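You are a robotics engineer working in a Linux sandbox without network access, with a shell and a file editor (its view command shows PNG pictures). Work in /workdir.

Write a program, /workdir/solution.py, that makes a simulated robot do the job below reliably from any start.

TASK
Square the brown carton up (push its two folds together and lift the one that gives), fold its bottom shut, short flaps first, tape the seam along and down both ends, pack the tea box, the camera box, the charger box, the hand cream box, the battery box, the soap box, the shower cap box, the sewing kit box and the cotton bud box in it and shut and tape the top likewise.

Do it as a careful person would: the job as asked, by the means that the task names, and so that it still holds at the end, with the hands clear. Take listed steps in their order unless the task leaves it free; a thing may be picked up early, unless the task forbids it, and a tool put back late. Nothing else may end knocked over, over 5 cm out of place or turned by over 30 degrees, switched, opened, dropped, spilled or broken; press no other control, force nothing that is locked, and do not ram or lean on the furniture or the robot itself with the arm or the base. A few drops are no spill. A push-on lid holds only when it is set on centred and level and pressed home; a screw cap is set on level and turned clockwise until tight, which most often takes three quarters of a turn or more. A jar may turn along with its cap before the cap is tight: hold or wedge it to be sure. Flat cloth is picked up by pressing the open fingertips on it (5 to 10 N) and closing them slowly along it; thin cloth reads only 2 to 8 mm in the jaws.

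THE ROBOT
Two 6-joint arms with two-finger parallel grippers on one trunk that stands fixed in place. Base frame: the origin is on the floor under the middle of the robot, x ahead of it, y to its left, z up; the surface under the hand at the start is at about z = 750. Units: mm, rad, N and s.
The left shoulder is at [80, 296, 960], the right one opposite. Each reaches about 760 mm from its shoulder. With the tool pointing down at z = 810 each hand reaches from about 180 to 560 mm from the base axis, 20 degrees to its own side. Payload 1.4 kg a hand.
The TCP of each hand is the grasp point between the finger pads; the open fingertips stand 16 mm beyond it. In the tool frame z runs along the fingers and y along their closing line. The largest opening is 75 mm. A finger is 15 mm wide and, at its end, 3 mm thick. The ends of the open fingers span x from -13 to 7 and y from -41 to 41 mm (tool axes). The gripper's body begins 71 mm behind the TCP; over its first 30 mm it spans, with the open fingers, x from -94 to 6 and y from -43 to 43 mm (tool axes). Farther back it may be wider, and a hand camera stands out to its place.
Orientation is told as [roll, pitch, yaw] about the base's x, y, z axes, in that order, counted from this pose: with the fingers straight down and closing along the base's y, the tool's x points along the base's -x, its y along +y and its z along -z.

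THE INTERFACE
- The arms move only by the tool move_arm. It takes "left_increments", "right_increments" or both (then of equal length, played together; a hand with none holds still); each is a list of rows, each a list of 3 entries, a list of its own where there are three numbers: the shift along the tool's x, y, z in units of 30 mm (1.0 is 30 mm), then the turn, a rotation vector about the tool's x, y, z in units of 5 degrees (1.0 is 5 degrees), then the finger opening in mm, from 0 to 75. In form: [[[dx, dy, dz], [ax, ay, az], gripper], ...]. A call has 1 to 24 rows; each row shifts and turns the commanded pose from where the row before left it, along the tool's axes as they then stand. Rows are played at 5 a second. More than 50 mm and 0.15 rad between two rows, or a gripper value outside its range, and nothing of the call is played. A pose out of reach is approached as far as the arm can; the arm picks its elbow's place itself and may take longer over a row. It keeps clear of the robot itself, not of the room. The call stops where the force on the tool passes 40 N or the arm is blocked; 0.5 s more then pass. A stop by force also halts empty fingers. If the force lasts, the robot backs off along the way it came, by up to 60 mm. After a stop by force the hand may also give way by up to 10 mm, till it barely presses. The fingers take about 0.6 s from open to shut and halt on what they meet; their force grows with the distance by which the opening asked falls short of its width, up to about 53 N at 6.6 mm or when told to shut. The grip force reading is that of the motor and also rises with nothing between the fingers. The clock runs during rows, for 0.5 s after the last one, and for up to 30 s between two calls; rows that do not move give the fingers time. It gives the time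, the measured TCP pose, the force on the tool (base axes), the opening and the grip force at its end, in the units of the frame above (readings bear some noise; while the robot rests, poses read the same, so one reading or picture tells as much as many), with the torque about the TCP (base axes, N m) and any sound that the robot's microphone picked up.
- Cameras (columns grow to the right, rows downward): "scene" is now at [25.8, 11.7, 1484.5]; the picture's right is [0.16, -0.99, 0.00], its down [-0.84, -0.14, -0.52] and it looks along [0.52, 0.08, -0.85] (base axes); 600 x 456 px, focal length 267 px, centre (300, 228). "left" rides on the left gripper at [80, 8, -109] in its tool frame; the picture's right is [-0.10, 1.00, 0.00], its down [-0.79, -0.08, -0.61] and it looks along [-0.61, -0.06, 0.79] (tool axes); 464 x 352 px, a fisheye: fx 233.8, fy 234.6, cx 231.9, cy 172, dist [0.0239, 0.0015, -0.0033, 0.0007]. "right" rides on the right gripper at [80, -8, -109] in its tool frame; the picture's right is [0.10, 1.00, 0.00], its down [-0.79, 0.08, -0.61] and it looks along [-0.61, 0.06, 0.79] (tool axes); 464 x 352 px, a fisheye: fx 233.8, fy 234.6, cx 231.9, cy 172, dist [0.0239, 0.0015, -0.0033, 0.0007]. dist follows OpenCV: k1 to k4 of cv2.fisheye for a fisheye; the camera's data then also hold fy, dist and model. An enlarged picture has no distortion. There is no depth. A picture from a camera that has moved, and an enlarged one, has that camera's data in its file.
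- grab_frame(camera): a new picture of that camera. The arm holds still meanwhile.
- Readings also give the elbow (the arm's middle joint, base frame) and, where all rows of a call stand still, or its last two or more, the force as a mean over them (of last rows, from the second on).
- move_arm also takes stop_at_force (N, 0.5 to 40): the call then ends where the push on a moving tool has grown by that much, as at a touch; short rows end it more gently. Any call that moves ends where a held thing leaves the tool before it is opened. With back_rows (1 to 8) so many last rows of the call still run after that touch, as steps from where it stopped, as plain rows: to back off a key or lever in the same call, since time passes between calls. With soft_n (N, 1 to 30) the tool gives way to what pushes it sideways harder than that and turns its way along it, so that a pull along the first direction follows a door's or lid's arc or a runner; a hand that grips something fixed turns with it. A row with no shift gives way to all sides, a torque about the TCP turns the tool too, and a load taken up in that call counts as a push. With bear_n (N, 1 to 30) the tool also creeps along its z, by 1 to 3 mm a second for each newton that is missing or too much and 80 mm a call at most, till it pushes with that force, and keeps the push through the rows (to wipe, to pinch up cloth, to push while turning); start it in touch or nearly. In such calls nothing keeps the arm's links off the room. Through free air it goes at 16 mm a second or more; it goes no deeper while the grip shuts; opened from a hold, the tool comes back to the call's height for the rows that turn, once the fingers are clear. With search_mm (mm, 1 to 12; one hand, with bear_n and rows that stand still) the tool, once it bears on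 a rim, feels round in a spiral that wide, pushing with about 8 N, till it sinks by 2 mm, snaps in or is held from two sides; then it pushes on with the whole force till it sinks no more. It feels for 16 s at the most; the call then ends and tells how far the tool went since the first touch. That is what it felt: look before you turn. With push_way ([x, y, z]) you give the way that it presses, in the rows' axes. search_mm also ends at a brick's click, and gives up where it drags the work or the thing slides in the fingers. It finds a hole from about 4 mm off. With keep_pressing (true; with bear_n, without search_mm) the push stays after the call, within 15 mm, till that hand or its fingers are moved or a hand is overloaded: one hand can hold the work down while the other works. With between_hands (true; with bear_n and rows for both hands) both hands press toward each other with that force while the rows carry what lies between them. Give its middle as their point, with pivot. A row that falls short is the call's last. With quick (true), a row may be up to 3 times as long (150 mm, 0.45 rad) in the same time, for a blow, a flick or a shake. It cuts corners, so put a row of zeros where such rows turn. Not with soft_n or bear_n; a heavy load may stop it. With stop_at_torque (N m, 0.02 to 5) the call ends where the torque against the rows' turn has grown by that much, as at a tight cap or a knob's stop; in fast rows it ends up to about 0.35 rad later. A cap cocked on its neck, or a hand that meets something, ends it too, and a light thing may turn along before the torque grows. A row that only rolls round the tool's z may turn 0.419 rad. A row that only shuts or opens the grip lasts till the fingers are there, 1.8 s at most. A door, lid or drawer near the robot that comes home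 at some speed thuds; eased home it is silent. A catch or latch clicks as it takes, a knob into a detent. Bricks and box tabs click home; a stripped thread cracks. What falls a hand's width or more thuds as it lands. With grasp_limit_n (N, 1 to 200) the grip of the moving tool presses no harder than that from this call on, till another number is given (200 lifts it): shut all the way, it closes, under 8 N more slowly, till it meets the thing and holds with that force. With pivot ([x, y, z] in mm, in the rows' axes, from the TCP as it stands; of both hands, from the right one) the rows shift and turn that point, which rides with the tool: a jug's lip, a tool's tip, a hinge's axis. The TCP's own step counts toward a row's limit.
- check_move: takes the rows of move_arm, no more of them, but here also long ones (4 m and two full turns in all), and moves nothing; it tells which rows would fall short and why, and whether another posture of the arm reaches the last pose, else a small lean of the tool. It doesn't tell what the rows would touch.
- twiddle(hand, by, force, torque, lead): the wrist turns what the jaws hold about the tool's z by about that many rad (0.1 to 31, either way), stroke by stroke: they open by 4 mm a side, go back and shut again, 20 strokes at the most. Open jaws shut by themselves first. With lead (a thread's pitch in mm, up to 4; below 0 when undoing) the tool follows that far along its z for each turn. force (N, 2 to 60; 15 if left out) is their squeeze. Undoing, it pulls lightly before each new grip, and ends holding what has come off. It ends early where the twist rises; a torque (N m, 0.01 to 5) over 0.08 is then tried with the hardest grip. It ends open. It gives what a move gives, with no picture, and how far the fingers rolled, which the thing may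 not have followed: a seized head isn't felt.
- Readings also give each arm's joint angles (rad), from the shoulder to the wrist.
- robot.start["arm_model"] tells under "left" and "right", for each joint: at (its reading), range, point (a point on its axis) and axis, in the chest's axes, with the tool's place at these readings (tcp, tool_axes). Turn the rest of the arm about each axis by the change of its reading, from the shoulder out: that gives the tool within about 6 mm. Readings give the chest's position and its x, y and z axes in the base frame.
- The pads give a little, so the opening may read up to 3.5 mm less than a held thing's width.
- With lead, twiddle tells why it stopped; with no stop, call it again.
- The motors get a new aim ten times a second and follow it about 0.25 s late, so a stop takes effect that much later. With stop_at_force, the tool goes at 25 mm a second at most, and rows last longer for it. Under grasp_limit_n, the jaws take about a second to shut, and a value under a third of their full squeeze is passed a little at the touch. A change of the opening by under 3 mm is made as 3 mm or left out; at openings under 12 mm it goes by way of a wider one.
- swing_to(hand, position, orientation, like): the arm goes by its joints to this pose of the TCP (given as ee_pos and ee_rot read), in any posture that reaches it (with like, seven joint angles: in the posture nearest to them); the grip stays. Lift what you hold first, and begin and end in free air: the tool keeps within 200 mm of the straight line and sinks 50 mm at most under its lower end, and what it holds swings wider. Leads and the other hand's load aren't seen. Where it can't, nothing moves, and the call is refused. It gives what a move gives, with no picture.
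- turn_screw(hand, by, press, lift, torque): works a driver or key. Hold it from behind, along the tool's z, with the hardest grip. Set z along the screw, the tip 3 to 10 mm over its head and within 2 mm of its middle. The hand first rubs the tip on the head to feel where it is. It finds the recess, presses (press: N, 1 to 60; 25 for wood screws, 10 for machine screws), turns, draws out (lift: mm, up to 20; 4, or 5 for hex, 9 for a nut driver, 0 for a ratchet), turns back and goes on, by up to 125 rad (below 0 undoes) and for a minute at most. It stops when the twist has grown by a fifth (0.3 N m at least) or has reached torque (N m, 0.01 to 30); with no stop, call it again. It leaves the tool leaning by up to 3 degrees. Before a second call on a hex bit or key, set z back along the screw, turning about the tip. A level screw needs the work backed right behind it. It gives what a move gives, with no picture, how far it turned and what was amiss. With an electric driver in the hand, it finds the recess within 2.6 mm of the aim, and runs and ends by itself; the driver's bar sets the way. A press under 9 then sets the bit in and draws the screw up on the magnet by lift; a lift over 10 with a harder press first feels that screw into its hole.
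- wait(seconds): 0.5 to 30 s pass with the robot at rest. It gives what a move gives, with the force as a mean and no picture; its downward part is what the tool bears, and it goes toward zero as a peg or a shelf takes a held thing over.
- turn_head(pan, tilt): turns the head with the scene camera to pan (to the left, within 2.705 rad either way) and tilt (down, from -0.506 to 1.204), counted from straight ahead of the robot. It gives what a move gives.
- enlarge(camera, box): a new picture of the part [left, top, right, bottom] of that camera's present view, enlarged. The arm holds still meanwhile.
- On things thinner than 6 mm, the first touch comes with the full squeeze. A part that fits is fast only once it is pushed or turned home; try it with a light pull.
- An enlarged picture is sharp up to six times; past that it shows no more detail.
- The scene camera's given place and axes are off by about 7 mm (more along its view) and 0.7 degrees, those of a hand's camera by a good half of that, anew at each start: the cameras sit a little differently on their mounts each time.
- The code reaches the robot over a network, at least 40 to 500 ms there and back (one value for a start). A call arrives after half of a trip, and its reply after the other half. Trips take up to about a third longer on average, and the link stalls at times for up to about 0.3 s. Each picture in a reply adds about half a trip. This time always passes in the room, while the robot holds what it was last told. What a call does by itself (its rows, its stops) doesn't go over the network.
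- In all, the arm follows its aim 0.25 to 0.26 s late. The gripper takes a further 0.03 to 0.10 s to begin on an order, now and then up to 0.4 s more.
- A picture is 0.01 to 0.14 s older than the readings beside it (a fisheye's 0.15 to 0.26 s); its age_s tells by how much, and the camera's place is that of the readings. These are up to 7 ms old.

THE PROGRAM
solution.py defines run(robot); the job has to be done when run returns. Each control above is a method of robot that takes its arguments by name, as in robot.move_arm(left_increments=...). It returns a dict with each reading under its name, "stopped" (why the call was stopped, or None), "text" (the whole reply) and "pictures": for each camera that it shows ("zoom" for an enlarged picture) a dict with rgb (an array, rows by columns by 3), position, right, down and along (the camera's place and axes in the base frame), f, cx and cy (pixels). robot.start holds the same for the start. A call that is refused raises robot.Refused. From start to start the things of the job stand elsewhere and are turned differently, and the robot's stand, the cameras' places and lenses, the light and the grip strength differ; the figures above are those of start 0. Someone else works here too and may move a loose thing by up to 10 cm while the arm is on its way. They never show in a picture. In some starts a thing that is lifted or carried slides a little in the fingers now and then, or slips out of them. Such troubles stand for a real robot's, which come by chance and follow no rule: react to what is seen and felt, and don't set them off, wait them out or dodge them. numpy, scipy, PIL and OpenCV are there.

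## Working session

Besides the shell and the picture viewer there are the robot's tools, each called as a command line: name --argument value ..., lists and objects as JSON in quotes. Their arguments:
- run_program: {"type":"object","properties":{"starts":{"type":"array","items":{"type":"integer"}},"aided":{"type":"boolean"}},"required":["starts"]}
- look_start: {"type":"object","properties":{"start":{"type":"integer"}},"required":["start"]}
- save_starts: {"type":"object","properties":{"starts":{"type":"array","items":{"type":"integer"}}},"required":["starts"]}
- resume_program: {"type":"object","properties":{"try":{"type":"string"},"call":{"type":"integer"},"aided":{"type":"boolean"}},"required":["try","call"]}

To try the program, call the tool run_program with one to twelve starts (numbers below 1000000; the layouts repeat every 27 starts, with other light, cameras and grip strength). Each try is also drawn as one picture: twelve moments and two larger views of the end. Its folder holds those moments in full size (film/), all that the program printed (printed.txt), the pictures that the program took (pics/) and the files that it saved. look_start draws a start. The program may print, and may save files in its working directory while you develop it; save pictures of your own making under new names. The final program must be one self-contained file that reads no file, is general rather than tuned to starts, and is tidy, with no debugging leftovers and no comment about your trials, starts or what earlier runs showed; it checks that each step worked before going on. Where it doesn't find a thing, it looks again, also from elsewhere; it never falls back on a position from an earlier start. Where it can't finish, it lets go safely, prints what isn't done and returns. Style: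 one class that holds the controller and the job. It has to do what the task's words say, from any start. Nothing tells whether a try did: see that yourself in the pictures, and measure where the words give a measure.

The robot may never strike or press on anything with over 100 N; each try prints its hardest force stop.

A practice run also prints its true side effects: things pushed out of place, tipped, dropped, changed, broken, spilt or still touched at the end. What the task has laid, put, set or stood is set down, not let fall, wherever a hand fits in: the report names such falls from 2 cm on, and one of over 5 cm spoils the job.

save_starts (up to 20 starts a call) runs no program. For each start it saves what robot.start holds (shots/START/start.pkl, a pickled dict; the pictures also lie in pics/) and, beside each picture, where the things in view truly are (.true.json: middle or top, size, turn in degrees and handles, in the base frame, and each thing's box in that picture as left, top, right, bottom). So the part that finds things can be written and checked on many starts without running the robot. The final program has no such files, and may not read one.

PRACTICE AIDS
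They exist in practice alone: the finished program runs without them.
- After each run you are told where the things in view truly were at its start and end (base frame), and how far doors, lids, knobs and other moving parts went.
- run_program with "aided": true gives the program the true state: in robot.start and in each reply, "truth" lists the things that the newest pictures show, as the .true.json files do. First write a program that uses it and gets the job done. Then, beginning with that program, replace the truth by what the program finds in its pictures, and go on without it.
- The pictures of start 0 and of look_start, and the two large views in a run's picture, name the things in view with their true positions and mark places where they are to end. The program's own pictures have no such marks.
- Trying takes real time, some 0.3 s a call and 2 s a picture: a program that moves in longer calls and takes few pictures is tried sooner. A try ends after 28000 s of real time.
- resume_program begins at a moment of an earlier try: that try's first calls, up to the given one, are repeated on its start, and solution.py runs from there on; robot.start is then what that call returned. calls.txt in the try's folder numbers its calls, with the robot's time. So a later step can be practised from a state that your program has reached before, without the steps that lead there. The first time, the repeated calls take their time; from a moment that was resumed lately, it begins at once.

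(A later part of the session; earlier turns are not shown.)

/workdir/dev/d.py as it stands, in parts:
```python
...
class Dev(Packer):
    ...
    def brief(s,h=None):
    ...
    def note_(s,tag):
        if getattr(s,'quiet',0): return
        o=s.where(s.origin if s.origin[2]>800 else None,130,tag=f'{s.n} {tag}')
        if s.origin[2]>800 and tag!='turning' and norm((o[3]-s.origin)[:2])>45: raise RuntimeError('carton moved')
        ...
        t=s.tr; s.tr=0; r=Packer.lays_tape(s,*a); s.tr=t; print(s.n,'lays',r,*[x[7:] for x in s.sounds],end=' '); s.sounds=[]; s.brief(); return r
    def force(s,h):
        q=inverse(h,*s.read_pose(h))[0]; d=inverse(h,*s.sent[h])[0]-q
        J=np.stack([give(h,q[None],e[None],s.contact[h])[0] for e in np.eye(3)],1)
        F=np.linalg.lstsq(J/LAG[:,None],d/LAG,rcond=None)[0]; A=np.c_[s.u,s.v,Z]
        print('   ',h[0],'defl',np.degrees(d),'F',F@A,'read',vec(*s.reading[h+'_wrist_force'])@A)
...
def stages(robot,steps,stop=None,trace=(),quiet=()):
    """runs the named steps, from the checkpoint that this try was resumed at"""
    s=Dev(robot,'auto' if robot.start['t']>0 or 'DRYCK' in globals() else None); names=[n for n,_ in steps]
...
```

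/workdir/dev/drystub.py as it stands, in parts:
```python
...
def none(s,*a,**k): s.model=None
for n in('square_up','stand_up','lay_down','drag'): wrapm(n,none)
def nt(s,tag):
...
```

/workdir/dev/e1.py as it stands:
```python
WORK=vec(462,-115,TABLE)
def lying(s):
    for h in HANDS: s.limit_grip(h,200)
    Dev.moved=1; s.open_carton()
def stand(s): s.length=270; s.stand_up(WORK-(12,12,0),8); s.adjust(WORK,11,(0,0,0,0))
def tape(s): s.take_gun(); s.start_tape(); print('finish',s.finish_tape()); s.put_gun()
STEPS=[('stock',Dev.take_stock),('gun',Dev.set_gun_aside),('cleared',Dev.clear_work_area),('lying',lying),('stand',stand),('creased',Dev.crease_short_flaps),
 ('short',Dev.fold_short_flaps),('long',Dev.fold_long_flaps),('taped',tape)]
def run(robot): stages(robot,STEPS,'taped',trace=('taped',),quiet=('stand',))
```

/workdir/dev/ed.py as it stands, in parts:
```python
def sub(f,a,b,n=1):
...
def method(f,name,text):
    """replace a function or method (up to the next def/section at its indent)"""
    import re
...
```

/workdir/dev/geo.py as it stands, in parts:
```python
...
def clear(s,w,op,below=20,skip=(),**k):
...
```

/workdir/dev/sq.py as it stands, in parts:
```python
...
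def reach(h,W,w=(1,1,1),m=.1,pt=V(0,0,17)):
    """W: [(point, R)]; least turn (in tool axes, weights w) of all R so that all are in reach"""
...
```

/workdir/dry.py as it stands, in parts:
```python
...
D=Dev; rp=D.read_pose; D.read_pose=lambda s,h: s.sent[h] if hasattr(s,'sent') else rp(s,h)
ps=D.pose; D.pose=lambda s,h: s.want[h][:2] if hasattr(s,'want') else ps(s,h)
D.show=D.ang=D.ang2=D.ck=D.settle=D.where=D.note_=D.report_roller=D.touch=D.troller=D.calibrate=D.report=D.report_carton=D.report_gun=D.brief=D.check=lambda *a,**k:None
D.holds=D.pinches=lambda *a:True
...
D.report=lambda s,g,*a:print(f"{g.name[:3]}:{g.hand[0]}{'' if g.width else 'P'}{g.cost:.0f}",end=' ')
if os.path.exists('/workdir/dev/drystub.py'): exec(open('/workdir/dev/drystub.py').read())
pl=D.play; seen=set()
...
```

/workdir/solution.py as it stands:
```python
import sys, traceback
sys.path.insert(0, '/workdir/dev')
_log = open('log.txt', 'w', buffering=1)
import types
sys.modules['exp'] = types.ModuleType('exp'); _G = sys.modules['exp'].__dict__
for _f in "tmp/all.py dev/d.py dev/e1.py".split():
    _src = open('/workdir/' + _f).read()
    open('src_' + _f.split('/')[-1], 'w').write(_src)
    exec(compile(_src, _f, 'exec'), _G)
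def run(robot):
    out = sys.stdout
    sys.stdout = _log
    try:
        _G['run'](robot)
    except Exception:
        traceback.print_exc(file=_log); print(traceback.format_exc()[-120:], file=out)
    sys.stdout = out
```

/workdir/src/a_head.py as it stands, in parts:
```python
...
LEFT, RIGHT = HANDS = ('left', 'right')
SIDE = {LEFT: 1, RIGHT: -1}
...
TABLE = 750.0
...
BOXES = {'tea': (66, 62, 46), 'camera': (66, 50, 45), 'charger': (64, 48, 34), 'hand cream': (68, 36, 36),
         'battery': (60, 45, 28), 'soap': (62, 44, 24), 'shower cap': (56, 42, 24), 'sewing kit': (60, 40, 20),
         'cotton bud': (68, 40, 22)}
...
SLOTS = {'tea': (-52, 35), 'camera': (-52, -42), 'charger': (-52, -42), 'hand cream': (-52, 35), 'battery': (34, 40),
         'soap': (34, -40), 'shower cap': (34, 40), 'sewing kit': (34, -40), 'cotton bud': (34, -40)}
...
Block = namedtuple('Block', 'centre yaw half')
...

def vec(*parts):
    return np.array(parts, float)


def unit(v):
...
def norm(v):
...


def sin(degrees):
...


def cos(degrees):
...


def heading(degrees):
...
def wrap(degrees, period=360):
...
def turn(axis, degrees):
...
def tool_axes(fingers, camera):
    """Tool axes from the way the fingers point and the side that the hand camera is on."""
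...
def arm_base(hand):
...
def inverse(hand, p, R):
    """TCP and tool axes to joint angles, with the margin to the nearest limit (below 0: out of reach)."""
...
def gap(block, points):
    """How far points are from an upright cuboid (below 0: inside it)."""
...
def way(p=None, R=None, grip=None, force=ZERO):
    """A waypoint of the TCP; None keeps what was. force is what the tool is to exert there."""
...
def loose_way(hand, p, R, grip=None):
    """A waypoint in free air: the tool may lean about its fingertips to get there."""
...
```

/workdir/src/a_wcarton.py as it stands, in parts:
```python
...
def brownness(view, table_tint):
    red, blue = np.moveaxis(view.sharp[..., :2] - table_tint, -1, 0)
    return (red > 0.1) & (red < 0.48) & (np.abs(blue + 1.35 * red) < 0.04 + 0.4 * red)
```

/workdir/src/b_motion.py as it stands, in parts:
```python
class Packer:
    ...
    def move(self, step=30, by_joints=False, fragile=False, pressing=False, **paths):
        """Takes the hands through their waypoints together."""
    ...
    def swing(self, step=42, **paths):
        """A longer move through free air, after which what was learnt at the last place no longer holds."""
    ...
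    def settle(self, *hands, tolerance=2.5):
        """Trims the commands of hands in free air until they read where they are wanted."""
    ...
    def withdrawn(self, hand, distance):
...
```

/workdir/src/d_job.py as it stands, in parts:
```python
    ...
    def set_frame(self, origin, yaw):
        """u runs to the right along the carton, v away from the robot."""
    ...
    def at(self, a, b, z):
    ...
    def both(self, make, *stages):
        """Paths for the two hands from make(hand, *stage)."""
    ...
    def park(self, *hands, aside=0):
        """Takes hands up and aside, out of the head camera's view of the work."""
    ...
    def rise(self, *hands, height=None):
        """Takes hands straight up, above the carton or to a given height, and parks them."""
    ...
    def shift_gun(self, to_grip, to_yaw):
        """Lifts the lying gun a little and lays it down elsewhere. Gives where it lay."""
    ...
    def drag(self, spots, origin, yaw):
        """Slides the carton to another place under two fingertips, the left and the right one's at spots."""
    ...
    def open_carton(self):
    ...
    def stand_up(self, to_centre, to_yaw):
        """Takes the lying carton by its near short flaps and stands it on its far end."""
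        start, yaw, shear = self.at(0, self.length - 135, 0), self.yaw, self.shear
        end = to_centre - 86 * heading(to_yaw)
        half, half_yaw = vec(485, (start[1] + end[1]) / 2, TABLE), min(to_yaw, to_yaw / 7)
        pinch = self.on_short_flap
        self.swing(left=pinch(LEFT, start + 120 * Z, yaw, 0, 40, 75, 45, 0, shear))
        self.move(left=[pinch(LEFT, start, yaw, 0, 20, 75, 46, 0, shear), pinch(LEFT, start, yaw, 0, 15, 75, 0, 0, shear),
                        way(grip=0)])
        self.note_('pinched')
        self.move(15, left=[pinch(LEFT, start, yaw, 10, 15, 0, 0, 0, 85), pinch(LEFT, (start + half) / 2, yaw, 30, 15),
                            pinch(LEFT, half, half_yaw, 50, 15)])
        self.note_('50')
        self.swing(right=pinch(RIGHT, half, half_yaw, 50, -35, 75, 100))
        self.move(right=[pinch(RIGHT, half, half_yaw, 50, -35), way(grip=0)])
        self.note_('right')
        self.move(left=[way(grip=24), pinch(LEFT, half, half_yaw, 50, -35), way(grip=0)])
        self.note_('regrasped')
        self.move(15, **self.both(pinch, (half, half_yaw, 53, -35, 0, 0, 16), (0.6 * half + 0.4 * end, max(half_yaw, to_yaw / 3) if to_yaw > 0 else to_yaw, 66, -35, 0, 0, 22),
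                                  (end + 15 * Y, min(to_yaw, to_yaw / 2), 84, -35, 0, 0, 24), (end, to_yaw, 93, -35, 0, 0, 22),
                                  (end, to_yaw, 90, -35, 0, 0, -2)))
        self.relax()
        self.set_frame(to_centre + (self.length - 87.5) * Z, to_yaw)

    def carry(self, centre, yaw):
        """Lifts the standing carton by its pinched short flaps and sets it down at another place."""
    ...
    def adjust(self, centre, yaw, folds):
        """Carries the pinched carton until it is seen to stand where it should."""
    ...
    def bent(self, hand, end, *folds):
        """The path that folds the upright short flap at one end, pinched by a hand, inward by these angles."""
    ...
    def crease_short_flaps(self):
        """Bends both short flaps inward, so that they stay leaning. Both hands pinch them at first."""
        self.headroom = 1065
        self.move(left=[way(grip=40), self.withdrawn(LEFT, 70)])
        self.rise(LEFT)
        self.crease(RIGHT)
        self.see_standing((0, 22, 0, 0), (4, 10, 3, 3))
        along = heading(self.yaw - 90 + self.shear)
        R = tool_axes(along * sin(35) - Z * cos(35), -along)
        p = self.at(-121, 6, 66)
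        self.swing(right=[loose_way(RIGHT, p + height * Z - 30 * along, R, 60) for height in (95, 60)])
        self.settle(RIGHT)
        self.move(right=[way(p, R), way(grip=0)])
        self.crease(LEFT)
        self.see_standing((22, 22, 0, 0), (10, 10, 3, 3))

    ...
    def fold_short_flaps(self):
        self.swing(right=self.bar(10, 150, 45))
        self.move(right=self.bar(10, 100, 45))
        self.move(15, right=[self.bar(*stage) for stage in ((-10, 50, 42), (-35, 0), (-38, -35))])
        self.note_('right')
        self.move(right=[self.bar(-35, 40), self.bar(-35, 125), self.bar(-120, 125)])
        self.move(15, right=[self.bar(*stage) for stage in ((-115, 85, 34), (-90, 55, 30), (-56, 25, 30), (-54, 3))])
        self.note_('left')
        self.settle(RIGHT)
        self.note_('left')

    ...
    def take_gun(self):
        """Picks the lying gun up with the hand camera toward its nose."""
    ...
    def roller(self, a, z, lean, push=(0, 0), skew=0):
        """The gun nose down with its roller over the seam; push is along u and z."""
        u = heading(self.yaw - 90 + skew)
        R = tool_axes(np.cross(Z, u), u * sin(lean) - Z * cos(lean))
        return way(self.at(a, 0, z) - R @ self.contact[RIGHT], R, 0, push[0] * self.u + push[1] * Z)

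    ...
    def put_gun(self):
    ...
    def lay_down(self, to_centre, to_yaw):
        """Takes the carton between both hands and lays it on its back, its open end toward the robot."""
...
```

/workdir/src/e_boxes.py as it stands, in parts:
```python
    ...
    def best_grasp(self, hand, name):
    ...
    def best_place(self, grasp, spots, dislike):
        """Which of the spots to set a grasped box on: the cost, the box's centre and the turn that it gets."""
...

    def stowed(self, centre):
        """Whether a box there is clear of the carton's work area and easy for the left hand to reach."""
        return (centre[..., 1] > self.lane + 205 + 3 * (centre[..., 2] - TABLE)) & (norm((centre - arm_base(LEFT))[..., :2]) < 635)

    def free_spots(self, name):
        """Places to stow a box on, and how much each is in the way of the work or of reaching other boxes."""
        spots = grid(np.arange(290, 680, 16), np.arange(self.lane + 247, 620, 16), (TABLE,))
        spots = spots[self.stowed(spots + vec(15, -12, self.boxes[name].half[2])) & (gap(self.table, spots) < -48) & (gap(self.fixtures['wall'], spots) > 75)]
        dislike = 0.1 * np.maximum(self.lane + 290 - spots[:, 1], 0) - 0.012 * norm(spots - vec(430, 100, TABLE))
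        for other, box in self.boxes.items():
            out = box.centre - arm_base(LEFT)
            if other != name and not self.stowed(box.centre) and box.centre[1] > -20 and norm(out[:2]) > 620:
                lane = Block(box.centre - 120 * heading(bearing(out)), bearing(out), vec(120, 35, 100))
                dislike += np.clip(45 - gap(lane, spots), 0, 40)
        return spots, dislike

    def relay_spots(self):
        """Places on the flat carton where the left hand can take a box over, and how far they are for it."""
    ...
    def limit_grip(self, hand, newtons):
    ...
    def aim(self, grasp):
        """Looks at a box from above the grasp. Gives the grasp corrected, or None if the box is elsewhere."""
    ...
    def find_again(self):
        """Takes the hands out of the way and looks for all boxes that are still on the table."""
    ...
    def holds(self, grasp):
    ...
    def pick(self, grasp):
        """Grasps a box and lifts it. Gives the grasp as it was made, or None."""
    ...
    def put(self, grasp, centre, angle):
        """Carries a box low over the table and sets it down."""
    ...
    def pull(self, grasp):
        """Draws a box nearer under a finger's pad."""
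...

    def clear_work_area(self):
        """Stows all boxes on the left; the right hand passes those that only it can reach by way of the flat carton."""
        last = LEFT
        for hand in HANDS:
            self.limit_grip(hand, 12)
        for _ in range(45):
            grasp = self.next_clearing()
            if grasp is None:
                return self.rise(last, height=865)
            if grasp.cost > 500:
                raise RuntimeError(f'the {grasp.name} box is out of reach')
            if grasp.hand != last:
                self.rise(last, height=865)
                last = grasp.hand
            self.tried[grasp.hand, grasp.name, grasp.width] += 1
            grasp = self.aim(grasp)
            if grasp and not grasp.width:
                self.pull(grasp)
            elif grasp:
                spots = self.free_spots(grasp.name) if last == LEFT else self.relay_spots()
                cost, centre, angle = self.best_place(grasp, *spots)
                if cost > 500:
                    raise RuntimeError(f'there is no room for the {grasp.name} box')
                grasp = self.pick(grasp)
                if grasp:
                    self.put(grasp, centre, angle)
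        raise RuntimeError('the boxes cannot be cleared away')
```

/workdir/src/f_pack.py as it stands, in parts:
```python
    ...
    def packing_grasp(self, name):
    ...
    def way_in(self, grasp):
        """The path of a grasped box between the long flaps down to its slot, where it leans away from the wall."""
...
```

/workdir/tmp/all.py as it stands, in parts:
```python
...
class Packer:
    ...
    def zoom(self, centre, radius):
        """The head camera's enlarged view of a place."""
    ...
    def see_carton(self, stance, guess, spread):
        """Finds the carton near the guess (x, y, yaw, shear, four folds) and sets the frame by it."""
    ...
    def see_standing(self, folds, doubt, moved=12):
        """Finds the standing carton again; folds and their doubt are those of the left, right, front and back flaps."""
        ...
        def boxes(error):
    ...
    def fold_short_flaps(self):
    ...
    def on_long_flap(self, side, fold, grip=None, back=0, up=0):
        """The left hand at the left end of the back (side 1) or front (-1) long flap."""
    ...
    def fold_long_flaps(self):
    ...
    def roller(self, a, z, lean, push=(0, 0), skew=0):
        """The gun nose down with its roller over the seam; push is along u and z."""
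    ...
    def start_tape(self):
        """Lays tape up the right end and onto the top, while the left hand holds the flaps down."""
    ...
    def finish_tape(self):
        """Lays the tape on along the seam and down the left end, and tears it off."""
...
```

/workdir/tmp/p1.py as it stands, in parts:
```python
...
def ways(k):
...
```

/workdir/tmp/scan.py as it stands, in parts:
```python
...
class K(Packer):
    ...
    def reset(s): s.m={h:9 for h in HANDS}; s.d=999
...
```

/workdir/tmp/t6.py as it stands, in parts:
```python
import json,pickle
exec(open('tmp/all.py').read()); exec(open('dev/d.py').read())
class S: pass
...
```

```bash
cd /workdir && cat > tmp/p2.py <<'E'
exec(open("tmp/p1.py").read().split("\nif __name__")[0])
K.see_roller=lambda s:s.move(right=s.roller(165,35,12))
K.lays_tape=lambda s,*p:s.move(right=list(p)) or True
k=K(vec(410,-22,848.6),2)
for n,W in ways(k).items():
    print(n,'|'.join(geo.clear(k,w,BOXES[n][1]+8*(i==4),14,l=-35,r=-35,depth=91) for i,w in enumerate(W)))
for z,x,y in ((932.6,455,-128),(848.6,455,-128),(848.6,470,-110),(848.6,490,-130),(848.6,470,-150),(848.6,490,-160),(848.6,510,-130)):
    o=''
    for yaw in (4,10,16):
        k=K(vec(x,y,z),yaw); k.fold_short_flaps(); w=k.want[RIGHT]; c=geo.clear(k,w,0,99,[(n+p,'*') for n in'lrfb' for p in('flap','wall') if n+p!='fflap']).split(':')[-1]
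        o+=f' | bar{100*k.m[RIGHT]:3.0f},{c:>2}'; k.reset()
        k.fold_long_flaps(); o+=f' L{100*k.m[LEFT]:3.0f} d{k.d:3.0f} ->%d,%d,%d'%(*k.origin[:2],k.yaw); k.reset(); k.contact[RIGHT]=ROLLER; k.start_tape(); k.finish_tape(); o+=f' T{100*k.m[LEFT]:3.0f},{100*k.m[RIGHT]:3.0f} d{k.d:3.0f}'
    print(int(z),x,y,o)
E
python3 tmp/p2.py
```

```text
tea ||||lflap/cam:6 bflap/finger:12 bwall/finger:13
camera ||||lflap/cam:5 fflap/finger:10 fwall/finger:11
charger ||||fflap/finger:8 fwall/finger:12
hand cream ||||
battery ||||rflap/body:8 rwall/finger:8 bflap/finger:11 bwall/finger:10
soap ||||rflap/body:8 rwall/finger:8 fflap/finger:11 fwall/finger:10
shower cap ||||bflap/finger:11 bwall/finger:12
sewing kit ||||fflap/finger:12 fwall/finger:13
cotton bud ||||fflap/finger:12
932 455 -128  | bar  7,21 L 17 d 52 ->391,-146,28 T  8, 49 d 37 | bar  7,21 L 18 d 52 ->403,-146,29 T  8, 50 d 34 | bar 12,21 L 20 d 52 ->417,-144,30 T  8, 50 d 30
848 455 -128  | bar 12,21 L-17 d 52 ->391,-146,28 T  8,  4 d 41 | bar  7,21 L-15 d 52 ->403,-146,29 T  8,  4 d 41 | bar 10,21 L-18 d 52 ->417,-144,30 T  8,  5 d 41
848 470 -110  | bar  9,21 L-17 d 52 ->406,-128,28 T  8,  9 d 41 | bar  7,21 L-17 d 52 ->414,-131,31 T  8,  7 d 41 | bar  9,21 L-15 d 52 ->427,-129,32 T  8,  8 d 41
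848 490 -130  | bar 13,21 L -7 d 52 ->426,-148,28 T  8,  5 d 41 | bar 14,21 L -7 d 52 ->434,-150,31 T  8,  4 d 41 | bar 17,21 L -6 d 52 ->448,-148,32 T  8,  5 d 41
848 470 -150  | bar 13,21 L -8 d 52 ->406,-167,27 T  8, -1 d 41 | bar 15,21 L -5 d 52 ->420,-167,28 T  8, -0 d 41 | bar  7,21 L -9 d 52 ->434,-165,30 T  8,  1 d 41
848 490 -160  | bar 23,21 L -1 d 52 ->426,-178,28 T  8, -2 d 41 | bar  6,21 L  2 d 52 ->439,-177,29 T  8, -1 d 41 | bar  8,21 L -1 d 52 ->453,-175,30 T  8, -0 d 41
848 510 -130  | bar  6,21 L -1 d 52 ->446,-148,28 T  8,  7 d 39 | bar  8,21 L -2 d 52 ->452,-152,32 T  8,  4 d 41 | bar  8,21 L  0 d 52 ->466,-150,33 T  8,  5 d 37
```

```bash
cd /workdir && cat > tmp/p3.py <<'E'
exec(open("tmp/p1.py").read().split("\nif __name__")[0])
for x,y,yaw in ((470,-125,12),(490,-140,12),(420,-145,30),(440,-160,30)):
    k=K(vec(x,y,848.6),yaw); print(x,y,yaw)
    for a in ((1,0,60,70,25),(1,0),(1,40),(1,60),(1,80),(1,80,34,0,12),(1,80,34,55,12),(-1,0,60,55,20),(-1,0),(-1,45),(-1,76),(-1,50,50,55,8)):
        q,m=inverse(LEFT,*k.on_long_flap(*a)[:2]); print('   ',a,'%.2f'%m,np.degrees(q).round()) if m<.12 else 0
E
python3 tmp/p3.py
```

```text
470 -125 12
    (1, 80) -0.00 [ 29.  53. 127. -88.  47. -81.]
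    (1, 80, 34, 0, 12) 0.03 [ 29.  50. 128. -86.  47. -81.]
    (1, 80, 34, 55, 12) -0.08 [ 25.  46. 139. -92.  51. -82.]
490 -140 12
    (1, 80) 0.08 [ 29.  54. 121. -83.  47. -81.]
    (1, 80, 34, 0, 12) 0.11 [ 29.  52. 121. -82.  47. -81.]
    (1, 80, 34, 55, 12) 0.01 [ 26.  47. 133. -88.  52. -82.]
420 -145 30
    (1, 60) -0.03 [ 47.  39. 143. -90.  83. -61.]
    (1, 80) -0.22 [  50.   51.  141. -101.   86.  -80.]
    (1, 80, 34, 0, 12) -0.18 [ 50.  47. 142. -98.  86. -80.]
    (1, 80, 34, 55, 12) -0.33 [  53.   46.  153. -107.   96.  -80.]
    (-1, 76) -0.11 [ 38.  49. 137. -94.  62.  75.]
440 -160 30
    (1, 60) 0.05 [ 47.  41. 137. -85.  82. -61.]
    (1, 80) -0.13 [ 49.  51. 135. -96.  85. -80.]
    (1, 80, 34, 0, 12) -0.09 [ 49.  48. 136. -93.  85. -80.]
    (1, 80, 34, 55, 12) -0.23 [  51.   46.  148. -101.   95.  -80.]
    (-1, 76) -0.02 [ 38.  50. 131. -89.  62.  75.]
```

```bash
cd /workdir && cat > tmp/ed1.py <<'E'
import sys; sys.path.insert(0,'dev')
from ed import *
sub('src/a_head.py',"\n\n\ndef vec(","""

# Where the carton stands for closing its bottom, for being turned over, for packing and for closing its top.
BOTTOM_PLACE, TURNING_PLACE = (np.array([462, -115, TABLE]), 11), (np.array([448, -74, TABLE]), -8)
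PACKING_PLACE, TOP_PLACE = (np.array([410, -22, TABLE]), 2), (np.array([505, -130, TABLE]), 7)
OPEN_CARTON = Block(PACKING_PLACE[0] + 25 * Y, PACKING_PLACE[1], np.array([90, 148, 190]))


def vec(""")
sub('src/a_wcarton.py',"    return (red > 0.1) & (red < 0.48) & (np.abs(blue + 1.35 * red) < 0.04 + 0.4 * red)",
"""    return (red > 0.1) & (red < 0.48) & (np.abs(blue + 1.35 * red) < 0.04 + 0.4 * red) | orangeness(view, table_tint)


def orangeness(view, table_tint):
    red, blue = np.moveaxis(view.sharp[..., :2] - table_tint, -1, 0)
    return (red > 0.3) & (red - blue > 1.0)""")
sub('src/d_job.py',"u * sin(lean) - Z * cos(lean))\n        return way(self.at(a, 0, z)","u * sin(lean) - Z * cos(lean))\n        return way(self.at(a, 0, z)")
sub('src/d_job.py',"R = tool_axes(np.cross(Z, u), u * sin","R = turn(u, -4) @ tool_axes(np.cross(Z, u), u * sin")
method('src/d_job.py','splay','''
    def on_end_flap(self, end, fold, grip=None, back=0):
        """A pinch from above on the standing carton's short flap at one end."""
        along = heading(self.yaw - 90 + self.shear)
        Q = turn(along, fold * SIDE[end])
        R = Q @ tool_axes(along * sin(35) - Z * cos(35), -along)
        return way(self.at(-121 * SIDE[end], 6, 0) + Q @ ((65 + back) * Z) - back / 2 * along, R, grip)

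    def splay(self):
        """Bends the short flaps, both still pinched, outward and out of the packing hand's way."""
        self.move(15, **{hand: self.bent(hand, hand, -25, -50, -80, -40) for hand in HANDS})
        self.note_('splayed')
        self.move(**{hand: [way(grip=34), self.withdrawn(hand, 70)] for hand in HANDS})
        self.rise()
        self.see_standing((-36, -36, 0, 0), (8, 8, 3, 3))

    def unsplay(self):
        """Pinches both splayed flaps and takes them upright."""
        folds = dict(zip(HANDS, self.folds))
        self.swing(**{hand: [loose_way(hand, *self.on_end_flap(hand, -15, 55, 95)[:3]),
                             self.on_end_flap(hand, folds[hand], 55, 60)] for hand in HANDS})
        self.settle(*HANDS)
        self.move(**{hand: [self.on_end_flap(hand, folds[hand]), way(grip=0)] for hand in HANDS})
        self.move(15, **self.both(self.on_end_flap, (-20,), (-5,)))
''')
sub('src/d_job.py','''        along = heading(self.yaw - 90 + self.shear)
        R = tool_axes(along * sin(35) - Z * cos(35), -along)
        p = self.at(-121, 6, 66)
        self.swing(right=[loose_way(RIGHT, p + height * Z - 30 * along, R, 60) for height in (95, 60)])
        self.settle(RIGHT)
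        self.move(right=[way(p, R), way(grip=0)])
''','''        fold = self.folds[0]
        p, R = self.on_end_flap(LEFT, fold, back=60)[:2]
        self.swing(right=[loose_way(RIGHT, p + height * Z, R, 60) for height in (35, 0)])
        self.settle(RIGHT)
        self.move(right=[self.on_end_flap(LEFT, fold), way(grip=0), self.on_end_flap(LEFT, 0)])
''')
sub('src/d_job.py','''        self.headroom = 1065
        self.move(left=[way(grip=40), self.withdrawn(LEFT, 70)])
''','''        if self.upright:
            self.move(15, left=self.bent(LEFT, LEFT, 18, -8))
        self.move(left=[way(grip=40), self.withdrawn(LEFT, 70)])
''')
sub('src/d_job.py',"(0, 22, 0, 0), (4, 10, 3, 3)","(0, 22, 0, 0), (8, 10, 3, 3)")
sub('src/d_job.py',"((-10, 50, 42), (-35, 0), (-38, -35))","((-10, 50, 42), (-20, 3), (10, -2, 28), (42, -24, 12))")
sub('src/d_job.py',"        start, yaw, shear = self.at(0, self.length - 135, 0)","        self.length, self.headroom = (189, 1025) if self.upright else (270, 1065)\n        start, yaw, shear = self.at(0, self.length - 135, 0)")
open('src/d_job.py','a').write('''
    def turn_over(self):
        """Lays the carton, its bottom taped, on its back."""
        centre, yaw = TURNING_PLACE
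        place = np.r_[centre[:2], self.origin[2]]
        for _ in range(4):
            self.park()
            self.see_standing((90, 90, 90, 90), 1, 25)
            if norm(self.origin - place) < 20 and abs(self.yaw - yaw) < 5:
                break
            self.drag([(-80, 0, 7), (80, 0, 7)], place, yaw)
            self.set_frame(place, yaw)
        self.lay_down(centre + vec(42, 4, 0), yaw + 4)
        self.upright = True
        self.rise()
        self.see_carton((True, True), (centre[0] + 38, centre[1], yaw + 2, 90, 0, 0, 0, 0), (20, 15, 6, 0, 3, 3, 3, 3))
''')
method('src/e_boxes.py','stowed','''
    def stowed(self, centre):
        """Whether a box there is clear of the carton's work area and easy for the left hand to reach."""
        return ((centre[..., 1] > self.lane + 205 + 3 * (centre[..., 2] - TABLE)) & (gap(OPEN_CARTON, centre) > 62)
                & (norm((centre - arm_base(LEFT))[..., :2]) < 635))
''')
sub('src/e_boxes.py',"        for other, box in self.boxes.items():\n            out =","        dislike += 5 * (norm((spots - arm_base(LEFT))[:, :2]) > (515 if SLOTS[name][0] > 0 else 470))\n        for other, box in self.boxes.items():\n            out =")
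sub('src/e_boxes.py','''            self.tried[grasp.hand, grasp.name, grasp.width] += 1
            grasp = self.aim(grasp)
            if grasp and not grasp.width:
                self.pull(grasp)
            elif grasp:
                spots = self.free_spots(grasp.name) if last == LEFT else self.relay_spots()
                cost, centre, angle = self.best_place(grasp, *spots)
                if cost > 500:
                    raise RuntimeError(f'there is no room for the {grasp.name} box')
                grasp = self.pick(grasp)
                if grasp:
                    self.put(grasp, centre, angle)
''','''            self.shift_box(grasp, *(self.free_spots(grasp.name) if last == LEFT else self.relay_spots()))
''')
sub('src/e_boxes.py',"    def clear_work_area",'''    def shift_box(self, grasp, spots, dislike):
        """One try at pulling a box nearer or at setting it on the best of the spots."""
        self.tried[grasp.hand, grasp.name, grasp.width] += 1
        grasp = self.aim(grasp)
        if grasp and not grasp.width:
            self.pull(grasp)
        elif grasp:
            cost, centre, angle = self.best_place(grasp, spots, dislike)
            if cost > 500:
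                raise RuntimeError(f'there is no room for the {grasp.name} box')
            grasp = self.pick(grasp)
            if grasp:
                self.put(grasp, centre, angle)

    def clear_work_area''')
open('src/f_pack.py','a').write('''
    def make_room(self, name):
        """Sets a box where it can be grasped from straight above, or first moves another out of its way."""
        def tired(grasp):
            return grasp._replace(cost=grasp.cost + 8 * self.tried[LEFT, grasp.name, grasp.width])

        own, spots = tired(self.best_grasp(LEFT, name)), self.free_spots(name)[0]
        radius = norm((spots - arm_base(LEFT))[:, :2])
        dislike = np.maximum(radius - (505 if SLOTS[name][0] > 0 else 465), 0) + 0.3 * np.maximum(95 - gap(OPEN_CARTON, spots), 0)
        if len(self.boxes) == 1 or max(own.cost - 8, self.best_place(own, spots, dislike)[0]) < 28:
            return self.shift_box(own, spots, dislike)
        others = [tired(self.best_grasp(LEFT, other)) for other in self.boxes if other != name]
        focus = self.boxes[name].centre if own.cost > 36 else arm_base(LEFT)
        other = min(others, key=lambda grasp: grasp.cost + 0.3 * norm(self.boxes[grasp.name].centre - focus))
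        self.shift_box(other, spots, -0.1 * np.minimum(radius, 560) + 0.3 * np.maximum(130 - norm(spots - self.boxes[name].centre), 0))

    def see_open(self):
        self.see_standing(self.folds, 3)
        self.fixtures['carton'] = OPEN_CARTON._replace(centre=self.at(-25, 0, TABLE - self.origin[2]), yaw=self.yaw)

    def put_in(self, grasp):
        """Sets a lifted box in its slot."""
        self.see_open()
        (p, R), path = self.want[LEFT][:2], self.way_in(grasp)
        self.swing(30, left=[loose_way(LEFT, np.r_[(p + 0.2 * (path[0][0] - p))[:2], 980], R), path[0]])
        if not self.holds(grasp):
            self.move(left=way(grip=75))
            return self.find_again()
        self.move(20, left=path[1:3])
        self.settle(LEFT)
        self.move(10, left=path[3:])
        self.brief()
        self.move(left=way(grip=grasp.width + 8))
        self.move(15, left=path[3:1:-1])
        self.move(left=path[1::-1])
        self.stacks[SLOTS[grasp.name]] += 2 * self.boxes.pop(grasp.name).half[2]
        self.swing(left=loose_way(LEFT, vec(390, 270, 985), R))
        self.report_packed()

    def pack(self):
        self.limit_grip(LEFT, 12)
        self.tried.clear()
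        self.find_again()
        self.see_open()
        for name, _ in product(BOXES, range(10)):
            if name == next(iter(self.boxes), None):
                grasp = self.packing_grasp(name)
                if grasp.cost > 26:
                    self.make_room(name)
                    continue
                grasp = self.aim(grasp)
                grasp = grasp and self.pick(grasp)
                if grasp:
                    self.put_in(grasp)
        if self.boxes:
            raise RuntimeError(f'cannot pack the {next(iter(self.boxes))} box')
        self.limit_grip(LEFT, 200)
        self.park()
        self.see_open()
''')
sub('dev/d.py',"    def force(s,h):","""    def report_packed(s):
        if not s.T: return
        s.zoom(s.origin,150); A=np.c_[s.u,s.v,Z]
        print('  in:',*['%s %d,%d,%d y%d t%d'%(t['name'][:4],*(vec(*t['centre'])-s.origin)@A+(0,0,91.6),wrap(t['yaw']-s.yaw+90,180),t.get('tilt',0)) for t in s.lasttruth if t['name'].endswith(' box') and t['name'][:-4] not in s.boxes],*[x[7:] for x in s.sounds],sep=' | '); s.sounds=[]
    def force(s,h):""")
sub('dry.py',"D.report_roller=","D.report_roller=D.report_packed=")
open('dev/e1.py','w').write('''def lying(s):
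    for h in HANDS: s.limit_grip(h,200)
    Dev.moved=1; s.open_carton()
def stand(s): s.stand_up(BOTTOM_PLACE[0]-(12,12,0),8); s.adjust(*BOTTOM_PLACE,(0,0,0,0))
def tape(s): s.take_gun(); s.start_tape(); print('finish',s.finish_tape()); s.put_gun()
def upright(s): s.stand_up(*PACKING_PLACE); s.adjust(*PACKING_PLACE,(0,0,0,0))
def moved(s): s.unsplay(); s.carry(*TOP_PLACE); s.adjust(*TOP_PLACE,(-5,-5,0,0))
def home(s): s.shift_gun(*s.gun_home); s.park()
STEPS=[('stock',Dev.take_stock),('gun',Dev.set_gun_aside),('cleared',Dev.clear_work_area),('lying',lying),('stand',stand),('creased',Dev.crease_short_flaps),
 ('short',Dev.fold_short_flaps),('long',Dev.fold_long_flaps),('taped',tape),('over',Dev.turn_over),('upright',upright),('splayed',Dev.splay),('packed',Dev.pack),
 ('moved',moved),('creased2',Dev.crease_short_flaps),('short2',Dev.fold_short_flaps),('long2',Dev.fold_long_flaps),('taped2',tape),('home',home)]
def run(robot): stages(robot,STEPS,None,trace=('moved','creased2'),quiet=('stand',))
''')
E
python3 tmp/ed1.py; python3 dry.py 7 2>&1 | tail -52
```

```text
cha:l0 soa:l1 bat:l2 cot:l2 sho:r11 sho:l12   near crease 1148 right 0 cam fflap
  near fold_short_flaps 1185 right -2 body rflap
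  near fold_short_flaps 1188 right 4 body rflap
  near fold_long_flaps 1217 right 5 body bflap
  near swivel 1205 right -1 body fflap
  near fold_long_flaps 1239 left 0 body fflap
  near fold_long_flaps 1241 right -2 body fflap
finish True
  lean drag 993 left [  0. -30.   0.]
tea:l4 cam:l0   lean way_in 1641 left [ -6. -24.   0.]
cha:l12 han:l6 bat:l2 bat:l0 soa:l0 sho:l0 sew:l0 cot:l0 Traceback (most recent call last):
  File "/workdir/dry.py", line 70, in <module>
    run(R()); print('dry ok')
    ~~~^^^^^
  File "dev/e1.py", line 12, in run
    def run(robot): stages(robot,STEPS,None,trace=('moved','creased2'),quiet=('stand',))
                    ~~~~~~^^^^^^^^^^^^^^^^^^^^^^^^^^^^^^^^^^^^^^^^^^^^^^^^^^^^^^^^^^^^^^
  File "dev/d.py", line 155, in stages
    s.tr=((n in trace)+2*(n+'!' in trace))*('DRY' not in globals()); s.quiet=n in quiet; f(s); s.ck(n)
                                                                                         ~^^^
  File "tmp/all.py", line 1155, in crease_short_flaps
    self.move(15, left=self.bent(LEFT, LEFT, 18, -8))
    ~~~~~~~~~^^^^^^^^^^^^^^^^^^^^^^^^^^^^^^^^^^^^^^^^
  File "dev/d.py", line 139, in move
    Packer.move(s,*a,**k)
    ~~~~~~~~~~~^^^^^^^^^^
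  File "tmp/all.py", line 575, in move
    p, R = forward(hand, self.leg(hand, a, b, 16, by_joints))
                         ~~~~~~~~^^^^^^^^^^^^^^^^^^^^^^^^^^^
  File "tmp/all.py", line 601, in leg
    raise RuntimeError(f'the {hand} hand cannot reach {np.round(b[0])}')
RuntimeError: the left hand cannot reach [498. -23. 910.]
```

```bash
cd /workdir && cat > tmp/ed1.py <<'E'
import sys; sys.path.insert(0,'dev')
from ed import *
sub('src/d_job.py','''        if self.upright:
            self.move(15, left=self.bent(LEFT, LEFT, 18, -8))
''','')
sub('src/d_job.py',"        self.move(15, **self.both(self.on_end_flap, (-20,), (-5,)))\n","""        self.move(15, left=[self.on_end_flap(LEFT, fold) for fold in (-20, 0, 24, 0)],
                  right=[way(), way(), self.on_end_flap(RIGHT, -20), self.on_end_flap(RIGHT, 0)])
""")
sub('dev/e1.py',"(-5,-5,0,0)","(0,0,0,0)")
sub('dev/drystub.py',"'lay_down','drag')","'lay_down','drag','carry')")
sub('dev/drystub.py',"F={","F={'splayed':{5:-38,6:-38},")
E
python3 tmp/ed1.py; python3 dry.py 7 2>&1 | tail -32; for i in 0 2 3 5 10 12; do echo == $i; python3 dry.py $i 2>&1 | grep -o "[a-z]\{3\}:[lr]P\?[0-9]*\|finish\|dry ok\|Runtime.*\|near put_in.*\|near aim.*\|near p[iu].*\|tight.*" | tr '\n' ' '; echo; done
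```

```text
cha:l0 soa:l1 bat:l2 cot:l2 sho:r11 sho:l12   near crease 1149 right 0 cam fflap
  near fold_short_flaps 1184 right -2 body rflap
  near fold_short_flaps 1187 right 4 body rflap
  near fold_long_flaps 1216 right 5 body bflap
  near swivel 1204 right -1 body fflap
  near fold_long_flaps 1238 left 0 body fflap
  near fold_long_flaps 1240 right -2 body fflap
finish True
  lean drag 993 left [  0. -30.   0.]
tea:l4 cam:l0   lean way_in 1640 left [ -6. -24.   0.]
cha:l12 han:l6 bat:l2 bat:l0 soa:l0 sho:l0 sew:l0 cot:l0   tight swivel 1204 left 0.0 [378. -72. 867.] [ 35.  50. 130. -88.  57.  75.]
  tight fold_long_flaps 1234 left 0.0 [367. -77. 858.] [ 37.  50. 133. -88.  62.  75.]
finish True
dry ok
== 0
cam:l0 cha:l0 bat:l6 cot:r8 tea:l10 cot:l14 finish tea:l12 cam:l0 cam:l0 cha:l16 han:l25 bat:l0 soa:l2 soa:l0 sho:l0 sew:l0 cot:l17 near put 1563 left -1 body lflap cot:l6 tight swivel 1204 left 0.0 [378. -72. 867.] [ 35.  50. 130. -88.  57.  75.] tight fold_long_flaps 1234 left 0.0 [367. -77. 858.] [ 37.  50. 133. -88.  62.  75.] finish dry ok 
== 2
han:l0 soa:l0 cam:l3 sew:l10 sew:rP12 sew:l12 sho:rP18 sho:r17 sho:l12 bat:r20 bat:l12 bat:rP12 bat:l12 bat:rP24 bat:l24 bat:rP36 bat:r28 bat:l48 bat:rP48 bat:r40 bat:l60 bat:rP60 sew:l50 bat:r52 bat:l72 bat:rP72 bat:r64 bat:l84 bat:rP84 sew:l75 bat:r76 bat:l96 bat:rP96 bat:r88 bat:l108 bat:rP108 sew:l100 bat:r100 bat:l120 bat:rP120 bat:r112 bat:l132 bat:rP132 bat:r124 bat:l144 dry ok RuntimeError('the boxes cannot be cleared away') RuntimeError: the boxes cannot be cleared away 
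== 3
cam:l0 sew:l0 soa:l0 han:l5 sho:l10 sho:l0 cot:r12 bat:rP12 cot:l14 bat:r20 bat:l12 finish tea:l1 cam:l15 cha:l0 han:l5 han:l0 bat:l6 soa:l0 sho:l0 sew:l0 cot:l3 cot:l0 tight swivel 1204 left 0.0 [378. -72. 867.] [ 35.  50. 130. -88.  57.  75.] tight fold_long_flaps 1234 left 0.0 [367. -77. 858.] [ 37.  50. 133. -88.  62.  75.] finish dry ok 
== 5
sew:l0 cha:l4 cot:rP12 cam:lP19 cam:l9 bat:rP21 bat:r13 bat:l13 han:lP22 han:l9 cot:r35 near pick 1541 right 3 cam bend near pick 1544 right 3 cam bend cot:l17 finish tea:l0 cam:l3 cam:l0 cha:l23 han:l3 han:l0 bat:l0 soa:l12 soa:l0 sho:l0 sew:l0 cot:l2 cot:l0 tight swivel 1204 left 0.0 [378. -72. 867.] [ 35.  50. 130. -88.  57.  75.] tight fold_long_flaps 1234 left 0.0 [367. -77. 858.] [ 37.  50. 133. -88.  62.  75.] finish dry ok 
== 10
cha:l0 sho:l5 tea:l10 sew:l12 cot:rP14 cot:r22 cot:l20 bat:rP25 bat:r50 near pick 1541 right -1 cam bend near pick 1544 right -1 cam bend bat:l17 finish sho:l2 soa:l10 soa:l2 tea:l10 tea:l0 cam:l17 cam:l23 cam:l3 cha:l11 han:l20 han:l2 han:l11 near aim 1506 left 3 tip lflap bat:l29 near pick 1548 left 0 wrist lflap bat:l25 soa:l0 sho:l0 sew:l0 cot:l3 cot:l0 tight swivel 1204 left 0.0 [378. -72. 867.] [ 35.  50. 130. -88.  57.  75.] tight fold_long_flaps 1234 left 0.0 [367. -77. 858.] [ 37.  50. 133. -88.  62.  75.] finish dry ok 
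== 12
soa:l0 sho:r6 cha:l7 tea:l10 han:l10 bat:r9 bat:l14 sho:l14 cot:lP20 cot:l8 cot:l12 cot:rP13 cot:r11 cot:l43 cot:rP25 cot:r21 cot:l55 sho:l28 cot:rP37 bat:l25 cot:r33 cot:l67 cot:rP49 cot:r45 cot:l79 sho:l53 cot:rP61 bat:l50 cot:r57 cot:l91 cot:rP73 cot:r69 cot:l103 sho:l78 cot:rP85 bat:l75 cot:r81 cot:l115 cot:rP97 cot:r93 cot:l127 sho:l103 cot:rP109 bat:l100 cot:r105 dry ok RuntimeError('the boxes cannot be cleared away') RuntimeError: the boxes cannot be cleared away 
```

```bash
cd /workdir && cat > tmp/ed1.py <<'E'
import sys; sys.path.insert(0,'dev')
from ed import *
sub('src/e_boxes.py',"        spots = spots[self.stowed(spots + vec(15, -12, self.boxes[name].half[2])) & (gap(self.table, spots) < -48) & (gap(self.fixtures['wall'], spots) > 75)]",
"""        spots = spots[self.stowed(spots + self.boxes[name].half[2] * Z, 13) & (gap(self.table, spots) < -48)
                      & (gap(self.fixtures['wall'], spots) > 75)]""")
method('src/e_boxes.py','stowed','''
    def stowed(self, centre, margin=0):
        """Whether a box there is clear of the carton's work area and easy for the left hand to reach."""
        return ((centre[..., 1] > self.lane + 205 + margin + 3 * (centre[..., 2] - TABLE))
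                & (gap(OPEN_CARTON, centre) > 62 + margin) & (norm((centre - arm_base(LEFT))[..., :2]) < 635 - margin))
''')
E
python3 tmp/ed1.py; cat > dr.sh <<'E'
#!/bin/sh
for i in "$@"; do (echo "== $i $(python3 dry.py $i 2>&1 | grep -o "[a-z]\{3\}:[lr]P\?[0-9]*\|finish\|dry ok\|^Runtime.*\|^[A-Z][a-zA-Z]*Error.*\|near put_in.*\|near aim.*\|near p[iu].*\|tight.*" | grep -v "tight swivel\|tight fold_long" | tr '\n' ' ')"); done
E
chmod +x dr.sh; time ./dr.sh 2 12 1 6
```

```text
== 2 han:l0 soa:l0 cam:l3 sew:l10 sho:rP18 sho:r17 sho:l12 bat:r20 bat:l12 finish tea:l16 cam:l3 cam:l0 cha:l1 cha:l0 han:l11 bat:l8 bat:l0 soa:l0 sho:l5 sho:l0 sew:l7 sew:l0 finish dry ok 
== 12 soa:l0 sho:r6 cha:l7 tea:l10 han:l10 bat:r9 bat:l14 sho:l14 cot:lP20 cot:l8 finish tea:l0 cam:l16 cam:l0 cha:l0 han:l7 han:l0 bat:l0 soa:l0 sho:l3 sho:l0 sew:l0 cot:l35 near put 1564 left 0 body lflap cot:l10 finish dry ok 
== 1 han:l0 soa:l0 sho:l11 bat:rP12 bat:r13 bat:l13 cot:r18 cot:l15 finish tea:l0 cam:l0 cha:l14 cha:l0 han:l0 han:l0 bat:l0 soa:l0 sho:l2 sho:l0 sew:l3 sew:l0 cot:l1 cot:l0 finish dry ok 
== 6 sho:l5 tea:l10 cot:rP17 bat:lP21 bat:rP23 bat:l10 cot:r30 cot:l12 finish tea:l21 cam:l10 cha:l8 near aim 1507 left 12 cam lflap han:l19 han:l0 bat:l0 soa:l0 sho:l23 sew:l9 sew:l0 cot:l0 finish dry ok 
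real	0m32.182s
user	0m31.526s
sys	0m0.515s
```

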